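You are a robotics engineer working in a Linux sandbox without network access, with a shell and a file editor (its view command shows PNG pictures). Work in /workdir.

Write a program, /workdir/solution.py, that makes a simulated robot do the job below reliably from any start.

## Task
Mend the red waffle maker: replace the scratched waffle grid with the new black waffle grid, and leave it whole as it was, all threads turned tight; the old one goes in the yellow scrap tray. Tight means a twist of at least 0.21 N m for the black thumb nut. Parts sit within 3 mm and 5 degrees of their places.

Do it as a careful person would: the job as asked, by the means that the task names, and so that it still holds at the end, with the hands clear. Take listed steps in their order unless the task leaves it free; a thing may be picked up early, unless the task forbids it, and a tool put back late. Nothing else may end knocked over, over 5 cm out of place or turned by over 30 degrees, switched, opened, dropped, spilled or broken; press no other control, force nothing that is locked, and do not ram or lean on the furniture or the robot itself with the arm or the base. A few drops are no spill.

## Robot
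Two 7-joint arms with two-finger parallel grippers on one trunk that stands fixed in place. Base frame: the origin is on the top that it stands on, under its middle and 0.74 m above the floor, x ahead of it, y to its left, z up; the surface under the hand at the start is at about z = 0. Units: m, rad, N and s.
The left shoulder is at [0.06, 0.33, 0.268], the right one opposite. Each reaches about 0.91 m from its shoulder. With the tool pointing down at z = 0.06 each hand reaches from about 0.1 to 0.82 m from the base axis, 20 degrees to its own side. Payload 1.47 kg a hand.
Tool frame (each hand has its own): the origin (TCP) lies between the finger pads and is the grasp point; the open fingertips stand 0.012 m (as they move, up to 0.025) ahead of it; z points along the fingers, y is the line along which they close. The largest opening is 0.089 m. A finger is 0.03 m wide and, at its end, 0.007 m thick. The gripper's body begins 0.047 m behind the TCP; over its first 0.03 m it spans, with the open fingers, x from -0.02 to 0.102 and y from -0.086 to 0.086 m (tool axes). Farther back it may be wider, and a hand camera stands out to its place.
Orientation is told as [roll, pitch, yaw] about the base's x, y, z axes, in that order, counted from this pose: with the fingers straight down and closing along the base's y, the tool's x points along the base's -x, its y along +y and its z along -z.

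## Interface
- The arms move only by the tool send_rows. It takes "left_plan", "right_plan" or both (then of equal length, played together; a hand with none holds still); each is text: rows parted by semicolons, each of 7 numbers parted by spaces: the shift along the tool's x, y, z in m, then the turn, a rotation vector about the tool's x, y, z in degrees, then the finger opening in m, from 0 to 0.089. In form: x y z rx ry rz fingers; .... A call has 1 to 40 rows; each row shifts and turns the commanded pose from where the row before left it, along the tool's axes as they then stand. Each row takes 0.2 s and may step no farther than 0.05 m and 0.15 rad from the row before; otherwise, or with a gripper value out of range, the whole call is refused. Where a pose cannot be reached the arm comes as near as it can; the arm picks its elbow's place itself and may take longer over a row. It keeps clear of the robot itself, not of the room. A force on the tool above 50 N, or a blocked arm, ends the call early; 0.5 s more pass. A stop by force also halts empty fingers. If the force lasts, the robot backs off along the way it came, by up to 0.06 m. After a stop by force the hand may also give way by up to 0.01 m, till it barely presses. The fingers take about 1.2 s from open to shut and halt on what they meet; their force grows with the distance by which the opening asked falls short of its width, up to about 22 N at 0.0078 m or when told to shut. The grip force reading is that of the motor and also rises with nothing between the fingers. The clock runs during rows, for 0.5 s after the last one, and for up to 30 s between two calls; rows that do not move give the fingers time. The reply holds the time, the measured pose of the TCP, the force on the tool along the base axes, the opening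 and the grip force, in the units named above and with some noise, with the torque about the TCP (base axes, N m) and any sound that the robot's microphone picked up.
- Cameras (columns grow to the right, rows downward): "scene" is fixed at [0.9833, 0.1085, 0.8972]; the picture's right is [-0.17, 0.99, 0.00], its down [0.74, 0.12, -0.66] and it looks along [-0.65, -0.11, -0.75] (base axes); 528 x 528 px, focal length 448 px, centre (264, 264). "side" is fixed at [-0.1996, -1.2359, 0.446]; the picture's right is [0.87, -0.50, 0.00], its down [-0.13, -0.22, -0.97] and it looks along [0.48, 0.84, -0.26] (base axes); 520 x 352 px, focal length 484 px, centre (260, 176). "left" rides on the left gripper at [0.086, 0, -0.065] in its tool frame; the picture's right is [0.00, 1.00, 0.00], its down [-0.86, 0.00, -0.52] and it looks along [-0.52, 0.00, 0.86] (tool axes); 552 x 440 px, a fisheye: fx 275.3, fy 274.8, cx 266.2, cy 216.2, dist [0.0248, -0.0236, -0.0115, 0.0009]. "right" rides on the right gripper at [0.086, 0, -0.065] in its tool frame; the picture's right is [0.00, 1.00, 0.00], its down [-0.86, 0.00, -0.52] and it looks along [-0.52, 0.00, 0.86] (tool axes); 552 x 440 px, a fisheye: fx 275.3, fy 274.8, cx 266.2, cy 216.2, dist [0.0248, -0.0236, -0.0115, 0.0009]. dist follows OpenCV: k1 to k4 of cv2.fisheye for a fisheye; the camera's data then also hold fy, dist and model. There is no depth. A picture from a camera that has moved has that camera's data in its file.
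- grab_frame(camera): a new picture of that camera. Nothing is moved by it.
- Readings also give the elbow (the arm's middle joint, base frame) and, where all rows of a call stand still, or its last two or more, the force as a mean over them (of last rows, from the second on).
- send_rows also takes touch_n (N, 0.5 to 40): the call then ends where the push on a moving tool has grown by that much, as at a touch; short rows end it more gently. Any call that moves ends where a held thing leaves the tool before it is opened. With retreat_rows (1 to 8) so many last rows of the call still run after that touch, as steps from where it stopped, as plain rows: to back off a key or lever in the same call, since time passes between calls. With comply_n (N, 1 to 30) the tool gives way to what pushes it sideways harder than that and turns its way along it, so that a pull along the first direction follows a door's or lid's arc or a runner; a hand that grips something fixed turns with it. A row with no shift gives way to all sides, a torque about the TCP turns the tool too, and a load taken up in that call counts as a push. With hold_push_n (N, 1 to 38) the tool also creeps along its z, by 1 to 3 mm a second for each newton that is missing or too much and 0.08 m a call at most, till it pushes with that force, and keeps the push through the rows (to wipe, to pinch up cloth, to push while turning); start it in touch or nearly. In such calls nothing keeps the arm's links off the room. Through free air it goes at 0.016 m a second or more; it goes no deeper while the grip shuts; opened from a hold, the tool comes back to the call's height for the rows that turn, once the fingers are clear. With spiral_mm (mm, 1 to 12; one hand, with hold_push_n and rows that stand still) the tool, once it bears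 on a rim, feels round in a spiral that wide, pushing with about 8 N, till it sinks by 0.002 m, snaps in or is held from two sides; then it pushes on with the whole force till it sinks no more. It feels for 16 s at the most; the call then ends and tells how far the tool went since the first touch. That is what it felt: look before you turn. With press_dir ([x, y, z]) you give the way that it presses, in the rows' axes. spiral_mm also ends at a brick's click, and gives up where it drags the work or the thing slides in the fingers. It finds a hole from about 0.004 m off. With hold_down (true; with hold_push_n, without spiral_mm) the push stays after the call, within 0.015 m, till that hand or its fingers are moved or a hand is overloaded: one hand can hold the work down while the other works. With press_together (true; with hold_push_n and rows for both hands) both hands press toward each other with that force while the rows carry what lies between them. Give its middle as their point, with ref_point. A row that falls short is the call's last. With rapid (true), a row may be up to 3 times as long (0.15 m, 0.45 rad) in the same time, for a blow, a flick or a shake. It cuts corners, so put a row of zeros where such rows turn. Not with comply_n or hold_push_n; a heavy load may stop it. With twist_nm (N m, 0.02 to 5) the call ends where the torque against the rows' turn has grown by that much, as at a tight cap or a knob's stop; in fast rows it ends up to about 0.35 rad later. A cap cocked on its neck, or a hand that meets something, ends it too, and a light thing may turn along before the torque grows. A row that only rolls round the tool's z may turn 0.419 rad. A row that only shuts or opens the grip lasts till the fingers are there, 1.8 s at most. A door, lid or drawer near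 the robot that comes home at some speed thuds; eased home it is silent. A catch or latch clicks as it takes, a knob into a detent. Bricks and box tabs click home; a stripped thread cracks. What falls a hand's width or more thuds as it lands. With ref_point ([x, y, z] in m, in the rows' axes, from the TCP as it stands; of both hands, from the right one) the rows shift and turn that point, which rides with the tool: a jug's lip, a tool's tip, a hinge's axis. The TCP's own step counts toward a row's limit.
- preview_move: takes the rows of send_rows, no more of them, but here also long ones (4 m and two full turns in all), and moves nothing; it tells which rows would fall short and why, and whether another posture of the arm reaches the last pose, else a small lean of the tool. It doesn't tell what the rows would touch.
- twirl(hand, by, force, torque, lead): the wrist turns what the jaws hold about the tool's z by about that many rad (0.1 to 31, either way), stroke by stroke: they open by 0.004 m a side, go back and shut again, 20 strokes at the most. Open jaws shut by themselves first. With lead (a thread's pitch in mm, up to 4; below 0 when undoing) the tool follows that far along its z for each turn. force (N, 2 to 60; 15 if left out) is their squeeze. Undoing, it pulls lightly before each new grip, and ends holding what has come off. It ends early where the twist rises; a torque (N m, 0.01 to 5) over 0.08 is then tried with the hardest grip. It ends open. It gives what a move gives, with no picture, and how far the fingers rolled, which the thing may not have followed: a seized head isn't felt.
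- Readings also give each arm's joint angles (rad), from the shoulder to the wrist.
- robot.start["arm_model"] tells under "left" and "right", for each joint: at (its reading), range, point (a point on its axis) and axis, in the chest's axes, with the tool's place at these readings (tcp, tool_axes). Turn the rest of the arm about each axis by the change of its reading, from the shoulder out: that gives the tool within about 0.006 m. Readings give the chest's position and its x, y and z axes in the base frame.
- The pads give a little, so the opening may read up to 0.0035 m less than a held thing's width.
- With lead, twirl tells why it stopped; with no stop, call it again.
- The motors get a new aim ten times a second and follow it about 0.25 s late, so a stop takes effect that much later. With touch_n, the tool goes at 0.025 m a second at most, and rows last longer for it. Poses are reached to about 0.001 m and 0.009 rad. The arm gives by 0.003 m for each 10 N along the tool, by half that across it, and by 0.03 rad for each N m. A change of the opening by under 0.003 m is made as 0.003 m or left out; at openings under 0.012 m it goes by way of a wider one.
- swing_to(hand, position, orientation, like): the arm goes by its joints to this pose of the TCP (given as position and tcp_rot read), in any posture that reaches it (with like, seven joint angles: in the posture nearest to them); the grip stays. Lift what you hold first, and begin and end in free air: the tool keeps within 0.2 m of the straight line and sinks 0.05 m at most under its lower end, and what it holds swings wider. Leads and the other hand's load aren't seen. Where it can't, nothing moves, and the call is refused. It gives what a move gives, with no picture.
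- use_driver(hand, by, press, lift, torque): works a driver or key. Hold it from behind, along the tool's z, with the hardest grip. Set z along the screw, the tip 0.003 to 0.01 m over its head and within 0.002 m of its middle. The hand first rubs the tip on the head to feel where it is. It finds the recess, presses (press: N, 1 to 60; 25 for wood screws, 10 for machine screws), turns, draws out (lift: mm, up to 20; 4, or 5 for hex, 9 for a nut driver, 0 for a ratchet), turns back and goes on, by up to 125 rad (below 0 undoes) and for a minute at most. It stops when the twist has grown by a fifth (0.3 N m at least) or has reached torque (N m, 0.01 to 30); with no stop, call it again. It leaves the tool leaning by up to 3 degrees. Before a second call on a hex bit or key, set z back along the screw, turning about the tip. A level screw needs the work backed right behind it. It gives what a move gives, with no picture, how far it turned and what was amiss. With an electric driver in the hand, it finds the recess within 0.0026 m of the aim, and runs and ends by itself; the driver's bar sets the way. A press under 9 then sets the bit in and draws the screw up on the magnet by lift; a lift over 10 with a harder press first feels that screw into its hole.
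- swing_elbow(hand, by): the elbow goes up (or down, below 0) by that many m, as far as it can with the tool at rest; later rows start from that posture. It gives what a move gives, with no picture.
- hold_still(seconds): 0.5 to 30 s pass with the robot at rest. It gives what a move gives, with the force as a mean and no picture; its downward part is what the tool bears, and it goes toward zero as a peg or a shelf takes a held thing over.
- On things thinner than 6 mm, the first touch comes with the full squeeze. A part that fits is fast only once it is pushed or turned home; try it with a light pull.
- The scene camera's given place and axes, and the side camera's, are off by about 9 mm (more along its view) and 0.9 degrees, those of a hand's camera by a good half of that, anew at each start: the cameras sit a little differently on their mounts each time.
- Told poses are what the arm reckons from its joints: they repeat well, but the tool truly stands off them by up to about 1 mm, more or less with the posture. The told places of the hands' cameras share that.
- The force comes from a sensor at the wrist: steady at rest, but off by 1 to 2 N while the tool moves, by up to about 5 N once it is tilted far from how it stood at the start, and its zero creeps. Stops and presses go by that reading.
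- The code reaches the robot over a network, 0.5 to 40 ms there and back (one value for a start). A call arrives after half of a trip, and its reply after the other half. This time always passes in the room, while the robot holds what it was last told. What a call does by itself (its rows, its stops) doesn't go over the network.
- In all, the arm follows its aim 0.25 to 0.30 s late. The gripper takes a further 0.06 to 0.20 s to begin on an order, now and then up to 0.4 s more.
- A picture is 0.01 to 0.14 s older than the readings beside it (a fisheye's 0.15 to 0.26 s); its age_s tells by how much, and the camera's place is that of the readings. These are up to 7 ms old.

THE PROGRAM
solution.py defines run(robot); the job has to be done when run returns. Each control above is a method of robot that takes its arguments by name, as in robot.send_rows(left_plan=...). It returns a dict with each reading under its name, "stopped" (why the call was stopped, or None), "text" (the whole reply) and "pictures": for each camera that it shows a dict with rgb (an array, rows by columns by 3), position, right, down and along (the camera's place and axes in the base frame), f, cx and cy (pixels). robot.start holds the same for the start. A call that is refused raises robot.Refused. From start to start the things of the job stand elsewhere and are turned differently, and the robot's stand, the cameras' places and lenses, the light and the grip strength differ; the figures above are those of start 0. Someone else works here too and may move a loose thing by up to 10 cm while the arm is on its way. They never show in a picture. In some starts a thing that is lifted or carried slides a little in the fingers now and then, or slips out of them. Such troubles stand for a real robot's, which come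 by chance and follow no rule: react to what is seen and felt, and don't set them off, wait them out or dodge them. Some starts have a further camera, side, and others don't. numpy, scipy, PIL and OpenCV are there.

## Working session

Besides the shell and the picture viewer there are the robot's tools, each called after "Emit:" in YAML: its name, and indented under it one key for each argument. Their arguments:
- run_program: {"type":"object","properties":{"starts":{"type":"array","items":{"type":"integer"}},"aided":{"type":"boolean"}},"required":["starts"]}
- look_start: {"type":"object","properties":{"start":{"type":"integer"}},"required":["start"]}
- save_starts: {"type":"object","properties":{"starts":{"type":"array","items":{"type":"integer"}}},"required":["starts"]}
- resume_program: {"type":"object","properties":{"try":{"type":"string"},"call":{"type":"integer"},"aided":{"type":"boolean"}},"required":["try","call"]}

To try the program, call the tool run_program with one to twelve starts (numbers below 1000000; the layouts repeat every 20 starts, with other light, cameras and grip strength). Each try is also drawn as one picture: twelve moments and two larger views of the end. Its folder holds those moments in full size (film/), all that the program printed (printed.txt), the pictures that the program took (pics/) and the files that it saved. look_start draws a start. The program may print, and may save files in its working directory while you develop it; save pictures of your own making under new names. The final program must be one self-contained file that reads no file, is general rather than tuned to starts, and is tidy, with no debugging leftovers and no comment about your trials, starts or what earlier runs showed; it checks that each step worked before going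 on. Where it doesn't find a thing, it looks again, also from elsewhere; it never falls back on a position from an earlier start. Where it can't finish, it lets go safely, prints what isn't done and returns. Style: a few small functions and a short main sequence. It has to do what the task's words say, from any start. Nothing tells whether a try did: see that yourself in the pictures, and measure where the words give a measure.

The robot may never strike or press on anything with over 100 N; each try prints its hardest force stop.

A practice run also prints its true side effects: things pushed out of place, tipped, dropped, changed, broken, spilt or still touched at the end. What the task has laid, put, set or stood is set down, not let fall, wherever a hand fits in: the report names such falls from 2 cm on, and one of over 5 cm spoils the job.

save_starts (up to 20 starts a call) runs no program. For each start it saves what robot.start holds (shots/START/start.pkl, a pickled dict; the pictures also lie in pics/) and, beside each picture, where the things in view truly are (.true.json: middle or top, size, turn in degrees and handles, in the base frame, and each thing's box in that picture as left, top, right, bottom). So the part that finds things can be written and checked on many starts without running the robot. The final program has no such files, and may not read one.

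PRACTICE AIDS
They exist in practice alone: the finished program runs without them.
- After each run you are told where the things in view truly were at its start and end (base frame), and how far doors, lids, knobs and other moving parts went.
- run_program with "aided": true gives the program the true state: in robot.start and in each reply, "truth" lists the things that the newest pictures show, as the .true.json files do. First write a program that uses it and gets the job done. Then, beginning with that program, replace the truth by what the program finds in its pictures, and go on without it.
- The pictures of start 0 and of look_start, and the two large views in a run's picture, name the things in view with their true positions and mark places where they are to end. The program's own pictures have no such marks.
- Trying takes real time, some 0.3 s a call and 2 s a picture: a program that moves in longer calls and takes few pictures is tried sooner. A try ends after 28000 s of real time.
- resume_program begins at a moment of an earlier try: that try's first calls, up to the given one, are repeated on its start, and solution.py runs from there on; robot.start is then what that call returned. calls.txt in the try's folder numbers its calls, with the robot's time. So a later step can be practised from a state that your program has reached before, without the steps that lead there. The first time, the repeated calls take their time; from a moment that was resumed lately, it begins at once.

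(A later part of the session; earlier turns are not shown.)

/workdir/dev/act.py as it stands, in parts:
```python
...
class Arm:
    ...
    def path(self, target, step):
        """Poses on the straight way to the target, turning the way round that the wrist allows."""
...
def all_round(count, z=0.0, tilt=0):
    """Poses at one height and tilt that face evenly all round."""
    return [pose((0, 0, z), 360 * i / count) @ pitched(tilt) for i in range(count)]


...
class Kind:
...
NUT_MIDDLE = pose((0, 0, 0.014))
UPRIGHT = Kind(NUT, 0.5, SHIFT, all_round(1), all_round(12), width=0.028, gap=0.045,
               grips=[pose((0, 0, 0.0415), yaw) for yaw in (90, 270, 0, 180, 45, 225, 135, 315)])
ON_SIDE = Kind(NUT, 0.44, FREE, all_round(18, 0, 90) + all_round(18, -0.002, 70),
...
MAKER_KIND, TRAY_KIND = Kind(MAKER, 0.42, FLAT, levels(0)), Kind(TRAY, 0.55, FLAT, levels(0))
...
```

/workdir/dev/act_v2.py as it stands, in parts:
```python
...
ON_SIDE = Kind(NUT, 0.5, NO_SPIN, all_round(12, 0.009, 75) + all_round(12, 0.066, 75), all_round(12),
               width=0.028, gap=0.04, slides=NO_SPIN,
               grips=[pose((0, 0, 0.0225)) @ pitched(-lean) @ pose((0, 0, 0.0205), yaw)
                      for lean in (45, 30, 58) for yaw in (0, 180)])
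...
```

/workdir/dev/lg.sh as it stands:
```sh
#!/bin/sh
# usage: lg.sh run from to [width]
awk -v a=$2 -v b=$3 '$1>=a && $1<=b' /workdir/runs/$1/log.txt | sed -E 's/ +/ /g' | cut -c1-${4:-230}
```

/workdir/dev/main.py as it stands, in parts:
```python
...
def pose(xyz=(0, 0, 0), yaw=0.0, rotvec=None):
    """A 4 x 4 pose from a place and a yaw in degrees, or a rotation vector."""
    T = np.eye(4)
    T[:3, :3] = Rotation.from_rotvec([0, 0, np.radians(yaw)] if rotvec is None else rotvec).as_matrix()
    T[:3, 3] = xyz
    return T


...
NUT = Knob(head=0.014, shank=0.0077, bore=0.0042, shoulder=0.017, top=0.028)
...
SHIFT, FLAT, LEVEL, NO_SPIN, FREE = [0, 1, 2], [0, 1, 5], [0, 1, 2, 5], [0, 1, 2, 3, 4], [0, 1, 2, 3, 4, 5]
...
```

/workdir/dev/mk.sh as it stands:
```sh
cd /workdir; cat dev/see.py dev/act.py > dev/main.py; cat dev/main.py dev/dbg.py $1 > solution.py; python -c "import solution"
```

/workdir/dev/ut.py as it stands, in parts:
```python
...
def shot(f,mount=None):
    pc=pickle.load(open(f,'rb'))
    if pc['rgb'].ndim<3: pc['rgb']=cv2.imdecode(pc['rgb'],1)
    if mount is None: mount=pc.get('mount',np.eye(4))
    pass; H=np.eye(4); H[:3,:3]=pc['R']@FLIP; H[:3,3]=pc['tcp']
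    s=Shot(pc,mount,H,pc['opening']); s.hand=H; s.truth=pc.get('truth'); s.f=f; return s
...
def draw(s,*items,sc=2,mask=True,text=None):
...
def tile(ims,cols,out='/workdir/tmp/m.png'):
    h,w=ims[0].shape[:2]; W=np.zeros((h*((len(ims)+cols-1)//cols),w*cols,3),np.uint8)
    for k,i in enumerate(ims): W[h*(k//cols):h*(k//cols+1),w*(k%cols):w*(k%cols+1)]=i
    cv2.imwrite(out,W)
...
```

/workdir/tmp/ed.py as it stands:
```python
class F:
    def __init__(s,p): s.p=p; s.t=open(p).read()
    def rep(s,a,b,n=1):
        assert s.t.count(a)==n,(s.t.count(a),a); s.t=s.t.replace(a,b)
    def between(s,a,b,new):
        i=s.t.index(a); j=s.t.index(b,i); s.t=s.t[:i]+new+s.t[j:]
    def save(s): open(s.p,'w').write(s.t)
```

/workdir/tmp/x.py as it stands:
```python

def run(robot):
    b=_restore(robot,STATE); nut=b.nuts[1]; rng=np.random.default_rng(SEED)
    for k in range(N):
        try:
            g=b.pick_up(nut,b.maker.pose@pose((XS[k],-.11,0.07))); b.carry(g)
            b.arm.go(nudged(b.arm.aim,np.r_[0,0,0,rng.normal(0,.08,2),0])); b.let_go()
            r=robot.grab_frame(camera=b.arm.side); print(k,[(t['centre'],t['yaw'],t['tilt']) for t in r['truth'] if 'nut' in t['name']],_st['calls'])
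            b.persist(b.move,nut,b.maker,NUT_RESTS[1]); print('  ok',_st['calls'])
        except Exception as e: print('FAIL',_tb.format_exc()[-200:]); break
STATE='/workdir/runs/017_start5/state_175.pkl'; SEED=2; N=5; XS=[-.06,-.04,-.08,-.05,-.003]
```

View /workdir/tmp/m.png

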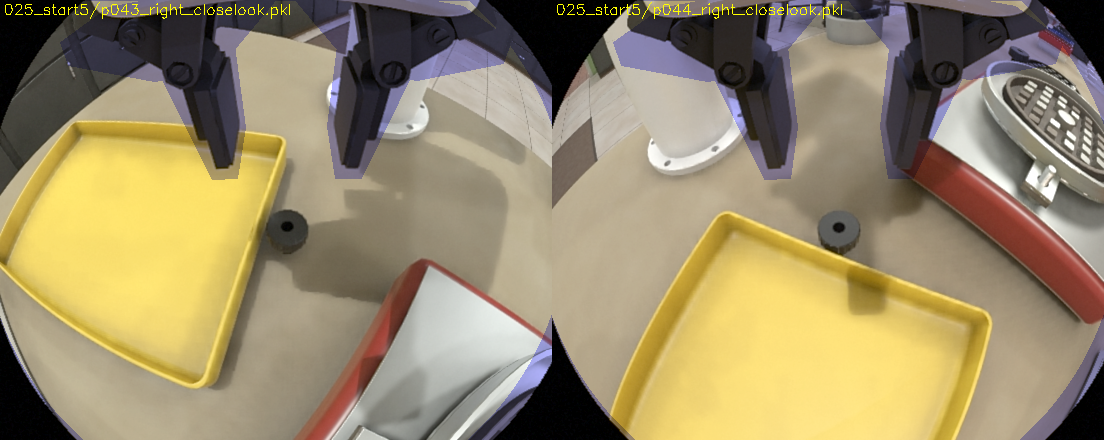

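```bash
cd /workdir && python - <<'E'
import sys; sys.path.insert(0,'tmp')
from ed import F
f=F('dev/act.py')
f.rep("gap=0.045,\n               grips=[pose((0, 0, 0.0415), yaw) for yaw in (90, 270, 0, 180, 45, 225, 135, 315)])",
"gap=0.04,\n               grips=[pose((0, 0, 0.0415), aside + yaw) for aside in (0, 30, -30, 15, -15, 45) for yaw in (90, 270, 0, 180)])")
f.save()
E
sed -i '$d' tmp/x.py;  echo "STATE='/workdir/runs/020_start9/state_181.pkl'; SEED=3; N=6; XS=[-.04,-.06,-.08,-.05,-.003,-.03]" >> tmp/x.py; sh dev/mk.sh tmp/x.py
```

```text
(no output)
```

Emit:
resume_program:
  try: "020_start9"
  call: 181
  aided: true

```text
start 9: the program ran to its end; ended at 908 s after 178 calls; force stops 0; side effects: none; picture: runs/026_start9/film.png
truly, at the start (base frame, m): black waffle grid middle [0.35, 0.306, 0.009], turned 60.0 degrees; batter drip ring middle [0.315, 0.0, 0.077], turned -90.0 degrees; black thumb nut middle [0.315, 0.11, 0.085], turned -90.0 degrees; black thumb nut middle [0.315, -0.11, 0.085], turned -90.0 degrees; scratched waffle grid middle [0.315, 0.0, 0.071], turned -90.0 degrees; scrap top [0.274, -0.318, 0.004], turned -101.0 degrees; red waffle maker lid middle [0.47, 0.0, 0.206], turned to 112.0 degrees (shut 0.0, open 112.0); waffle maker leaflet middle [0.573, -0.331, 0.133], turned -88.0 degrees; red waffle maker middle [0.32, 0.0, 0.055], turned -90.0 degrees; yellow scrap tray middle [0.274, -0.318, 0.015], turned -101.0 degrees
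truly, at the end (base frame, m): black waffle grid middle [0.35, 0.306, 0.009], turned 60.0 degrees; batter drip ring middle [0.315, 0.0, 0.077], turned -90.0 degrees; black thumb nut middle [0.229, 0.109, 0.071], turned 52.0 degrees; black thumb nut middle [0.258, -0.152, 0.014], turned -31.0 degrees; scratched waffle grid middle [0.315, 0.0, 0.071], turned -90.0 degrees; scrap top [0.274, -0.318, 0.004], turned -101.0 degrees; strawberry pan middle [0.245, 0.631, 0.03], turned -90.0 degrees; chocolate chip pan middle [0.245, 0.723, 0.03], turned -90.0 degrees; topping lid middle [0.39, 0.631, 0.013], turned -90.0 degrees; topping lid middle [0.39, 0.723, 0.013], turned -90.0 degrees; blueberry pan middle [0.245, 0.815, 0.03], turned -90.0 degrees; topping lid middle [0.39, 0.815, 0.013], turned -90.0 degrees; yellow scrap tray middle [0.274, -0.318, 0.015], turned -101.0 degrees; waffle maker leaflet middle [0.573, -0.331, 0.133], turned -88.0 degrees
truly, parts that move: red waffle maker lid turns from 0 (shut) to 112 (open) degrees: 112 at the start, 112 to 112 on the way, 112 at the end
0 [([0.229, 0.109, 0.071], 52.0, 0), ([0.258, -0.152, 0.014], -31.0, 180)] 20
FAIL   ~^^^^^^^^^^^^^^^
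  File "solution.py", line 783, in reach_for
    raise Setback(f"the fingers do not get round the {part.name}")
<run_path>.Setback: the fingers do not get round the right thumb nut
```

```bash
cd /workdir && dev/lg.sh 026_start9 20 260 130 | grep -E "find NUT \(p... p|leant|choose_grip ->" | head -12; dev/lg.sh 026_start9 20 260 230 | grep -B1 SETBACK | grep send | cut -c1-100; cat > tmp/v.py <<'E'
import sys; sys.path.insert(0,'dev')
from ut import *
fs=sorted(glob.glob('runs/026_start9/p*closelook*'))[-2:]
tile([draw(shot(f),sc=1) for f in fs],2)
E
python tmp/v.py
```

```text
 41 660.5 find NUT (p008 p009) (<0.2580 -0.1525 0.0296 y0.0 t180.0> 0.6784) 0.2s
 54 683.5 choose_grip -> (left 5 <0.0000 0.0000 0.0220 y-165.0 t108.0>)
 66 705.7 find NUT (p012 p013) (<0.2579 -0.1529 0.0290 y0.0 t180.0> 0.6550) 0.1s
 73 719.5 choose_grip -> (left 0 <0.0000 0.0000 0.0220 y135.0 t108.0>)
 83 736.7 find NUT (p014 p015) (<0.2582 -0.1529 0.0292 y0.0 t180.0> 0.6659) 0.1s
 89 748.3 choose_grip -> (left 5 <0.0000 0.0000 0.0220 y-165.0 t108.0>)
 100 767.8 find NUT (p016 p017) (<0.2580 -0.1528 0.0287 y0.0 t180.0> 0.6804) 0.1s
 107 781.5 choose_grip -> (left 0 <0.0000 0.0000 0.0220 y135.0 t108.0>)
 118 799.9 find NUT (p018 p019) (<0.2583 -0.1528 0.0290 y0.0 t180.0> 0.6691) 0.1s
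 124 811.5 choose_grip -> (left 5 <0.0000 0.0000 0.0220 y-165.0 t108.0>)
 135 830.9 find NUT (p020 p021) (<0.2580 -0.1527 0.0290 y0.0 t180.0> 0.6750) 0.1s
 142 844.8 choose_grip -> (left 4 <0.0000 0.0000 0.0220 y-60.0 t108.0>)
 68 709.6 . send_rows left [0.2509, -0.1657, 0.0592] [ -0.1 -24.8 60.2] F [0.5, 0.3, -0.8] op 0.0256
 85 739.6 . send_rows left [0.2364, -0.1539, 0.073] [ -0.1 -24.9 0.2] F [0.8, -2.4, -1.1] op 0.0259 
 102 771.7 . send_rows left [0.2513, -0.1662, 0.059] [ 0. -25.2 60.1] F [0.3, 0.3, -0.6] op 0.0263 q
 120 802.9 . send_rows left [0.2367, -0.1537, 0.0723] [ 0.2 -24.8 -0.1] F [0.8, -2.5, 0.0] op 0.0256
 137 834.9 . send_rows left [0.2508, -0.1656, 0.0591] [ -0.1 -25. 60.2] F [0.7, -0.1, -0.9] op 0.025
 155 867.8 . send_rows left [0.2653, -0.1656, 0.0586] [ 0.2 -24.9 120. ] F [0.5, 0.2, -0.2] op 0.025
 173 899.8 . send_rows left [0.2368, -0.1542, 0.0723] [ -0.1 -24.7 0.2] F [0.8, -2.4, -0.3] op 0.025
```

View /workdir/tmp/m.png

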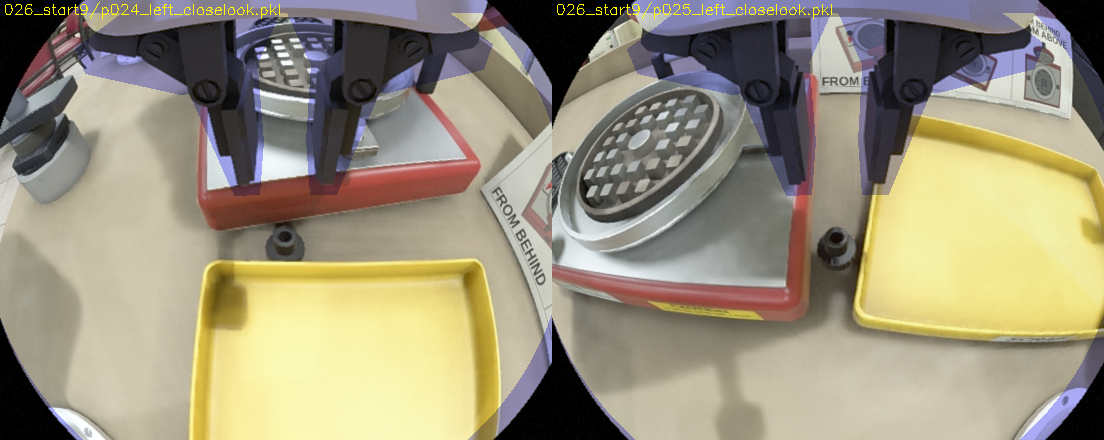

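```bash
cd /workdir && python - <<'E'
import sys; sys.path.insert(0,'tmp')
from ed import F
f=F('dev/act.py')
f.between('ON_HEAD = Kind','MAKER_KIND, TRAY_KIND =','''ON_HEAD = Kind(NUT, 0.5, SHIFT, all_round(1, 0, 180),
               [T @ spin for T in all_round(6, 0.022, 108) for spin in all_round(4)] + all_round(8, 0.028, 180),
               width=0.0154, gap=0.024,
               grips=[T @ pose((0, 0, 0.0245)) for T in all_round(4, 0.01, 155) + all_round(12, 0.01, 180)])
''')
f.save()
E
sh dev/mk.sh tmp/x.py
```

```text
(no output)
```

Emit:
resume_program:
  try: "020_start9"
  call: 181
  aided: true

```text
start 9: the program ran to its end; ended at 1303 s after 429 calls; force stops 0; side effects: none; picture: runs/027_start9/film.png
truly, at the start (base frame, m): black waffle grid middle [0.35, 0.306, 0.009], turned 60.0 degrees; batter drip ring middle [0.315, 0.0, 0.077], turned -90.0 degrees; black thumb nut middle [0.315, 0.11, 0.085], turned -90.0 degrees; black thumb nut middle [0.315, -0.11, 0.085], turned -90.0 degrees; scratched waffle grid middle [0.315, 0.0, 0.071], turned -90.0 degrees; scrap top [0.274, -0.318, 0.004], turned -101.0 degrees; red waffle maker lid middle [0.47, 0.0, 0.206], turned to 112.0 degrees (shut 0.0, open 112.0); waffle maker leaflet middle [0.573, -0.331, 0.133], turned -88.0 degrees; red waffle maker middle [0.32, 0.0, 0.055], turned -90.0 degrees; yellow scrap tray middle [0.274, -0.318, 0.015], turned -101.0 degrees
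truly, at the end (base frame, m): black waffle grid middle [0.35, 0.306, 0.009], turned 60.0 degrees; batter drip ring middle [0.315, 0.0, 0.077], turned -90.0 degrees; black thumb nut middle [0.229, 0.109, 0.071], turned 52.0 degrees; black thumb nut middle [0.574, 0.27, 0.014], turned 90.0 degrees; scratched waffle grid middle [0.315, 0.0, 0.071], turned -90.0 degrees; scrap top [0.274, -0.318, 0.004], turned -101.0 degrees; strawberry pan middle [0.245, 0.631, 0.03], turned -90.0 degrees; chocolate chip pan middle [0.245, 0.723, 0.03], turned -90.0 degrees; topping lid middle [0.39, 0.631, 0.013], turned -90.0 degrees; topping lid middle [0.39, 0.723, 0.013], turned -90.0 degrees; blueberry pan middle [0.245, 0.815, 0.03], turned -90.0 degrees; topping lid middle [0.39, 0.815, 0.013], turned -90.0 degrees; yellow scrap tray middle [0.274, -0.318, 0.015], turned -101.0 degrees; waffle maker leaflet middle [0.573, -0.331, 0.133], turned -88.0 degrees
truly, parts that move: red waffle maker lid turns from 0 (shut) to 112 (open) degrees: 112 at the start, 112 to 112 on the way, 112 at the end
0 [] 20
FAIL   ~^^^^^^^^^^^^^^^
  File "solution.py", line 784, in reach_for
    raise Setback(f"the fingers do not get round the {part.name}")
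<run_path>.Setback: the fingers do not get round the right thumb nut
```

```bash
cd /workdir && dev/lg.sh 027_start9 20 460 110 | grep -E "find NUT \(p... p|leant|choose_grip ->|SETB|lower ->|spot ->" | head -40; dev/lg.sh 027_start9 20 460 330 | grep -B1 SETBACK | grep send | cut -c1-250 | tail -4
```

```text
 41 659.1 find NUT (p008 p009) (<0.3158 -0.1636 0.0293 y-0.1 t180.0> 0.6802) 0.1s
 54 681.8 free_spot -> <0.5596 0.2704 0.0000 y0.0 t0.0>
 54 681.8 choose_grip -> (left 8 <0.0000 0.0000 0.0280 y0.0 t180.0>)
 66 700.2 find NUT (p012 p013) (<0.3156 -0.1641 0.0291 y-0.1 t180.0> 0.6951) 0.1s
 68 704.3 SETBACK the fingers do not get round the right thumb nut
 74 715.8 free_spot -> <0.5596 0.2704 0.0000 y0.0 t0.0>
 74 715.8 choose_grip -> (left 13 <0.0000 0.0000 0.0280 y0.0 t180.0>)
 85 733.9 find NUT (p014 p015) (<0.3159 -0.1641 0.0297 y-0.1 t180.0> 0.6713) 0.2s
 97 761.5 lower -> 0.0018
 113 788.7 find NUT (p019 p020) (<0.5603 0.2691 0.0290 y0.0 t180.0> 0.7565) 0.1s
 113 788.7 free_spot -> <0.5596 0.2704 0.0000 y0.0 t0.0>
 113 788.7 choose_grip -> (left 1 <0.0000 0.0000 0.0220 y90.0 t108.0>)
 122 804.8 find NUT (p021 p022) (<0.5609 0.2690 0.0295 y0.0 t180.0> 0.7663) 0.2s
 132 824.5 lower -> -0.0013
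 150 857.2 find NUT (p026 p027) (<0.5577 0.2676 0.0143 y4.6 t89.0> 0.6881) 0.2s
 150 857.2 free_spot -> <0.5596 0.2704 0.0000 y0.0 t0.0>
 150 857.2 choose_grip -> (left 1 <0.0000 0.0000 0.0010 y0.0 t10.0>)
 160 871.7 find NUT (p028 p029) (<0.5577 0.2677 0.0150 y8.7 t89.7> 0.7234) 0.4s
 162 875.4 SETBACK the fingers do not get round the right thumb nut
 168 885.9 free_spot -> <0.5596 0.2704 0.0000 y0.0 t0.0>
 168 885.9 choose_grip -> (left 3 <0.0000 0.0000 0.0140 y0.0 t90.0>)
 178 901.3 find NUT (p030 p031) (<0.5577 0.2676 0.0155 y-1.4 t89.9> 0.7293) 0.6s
 188 917.1 lower -> 0.0027
 204 942.9 find NUT (p035 p036) (<0.5600 0.2709 0.0159 y-4.8 t90.1> 0.6764) 0.2s
 204 942.9 free_spot -> <0.5596 0.2704 0.0000 y0.0 t0.0>
 204 942.9 choose_grip -> (left 1 <0.0000 0.0000 0.0010 y0.0 t10.0>)
 213 956.4 find NUT (p037 p038) (<0.5598 0.2708 0.0152 y3.1 t89.7> 0.7546) 0.2s
 215 960.4 SETBACK the fingers do not get round the right thumb nut
 220 969.3 free_spot -> <0.5596 0.2704 0.0000 y0.0 t0.0>
 220 969.3 choose_grip -> (left 3 <0.0000 0.0000 0.0140 y0.0 t90.0>)
 230 984.7 find NUT (p039 p040) (<0.5597 0.2709 0.0155 y-6.7 t89.9> 0.7381) 0.2s
 240 1000.3 lower -> 0.0016
 256 1025.7 find NUT (p044 p045) (<0.5597 0.2705 0.0159 y3.8 t90.0> 0.6942) 0.2s
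 256 1025.7 free_spot -> <0.5596 0.2704 0.0000 y0.0 t0.0>
 256 1025.7 choose_grip -> (left 1 <0.0000 0.0000 0.0010 y0.0 t10.0>)
 265 1039.2 find NUT (p046 p047) (<0.5595 0.2706 0.0151 y1.5 t89.6> 0.7386) 0.2s
 267 1043.3 SETBACK the fingers do not get round the right thumb nut
 272 1052.2 free_spot -> <0.5596 0.2704 0.0000 y0.0 t0.0>
 272 1052.2 choose_grip -> (left 3 <0.0000 0.0000 0.0140 y0.0 t90.0>)
 282 1067.0 find NUT (p048 p049) (<0.5592 0.2707 0.0151 y-6.3 t89.9> 0.7430) 0.2s
 267 1043.3 . send_rows left [0.6031, 0.2706, 0.0506] [ -0.3 -29.6 -179.8] F [0.7, 0.3, -0.7] op 0.0356 q [-0.01 0.93 0.16 1.16 -0.07 1.57 0.14] {'touch_n': 3} >> ["stopped in row 7 (left hand): the force on the tool changed by as much as was asked; 
 319 1126.0 . send_rows left [0.6032, 0.2697, 0.0505] [ 0. -29.8 179.9] F [0.8, 0.4, -0.4] op 0.0364 q [-0.06 0.94 0.24 1.15 -0.13 1.58 0.17] {'touch_n': 3} >> ["stopped in row 7 (left hand): the force on the tool changed by as much as was asked; the
 371 1210.0 . send_rows left [0.6035, 0.2697, 0.0498] [ 0. -29.7 179.7] F [0.9, 0.2, -0.7] op 0.0356 q [ 0.02 0.93 0.12 1.16 -0.04 1.58 0.12] {'touch_n': 3} >> ["stopped in row 7 (left hand): the force on the tool changed by as much as was asked; the
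 423 1293.6 . send_rows left [0.6035, 0.2708, 0.0498] [ 0. -29.8 179.9] F [0.7, 0.2, -1.0] op 0.036 q [ 0.02 0.93 0.12 1.15 -0.04 1.58 0.12] {'touch_n': 3} >> ["stopped in row 7 (left hand): the force on the tool changed by as much as was asked; the 
```

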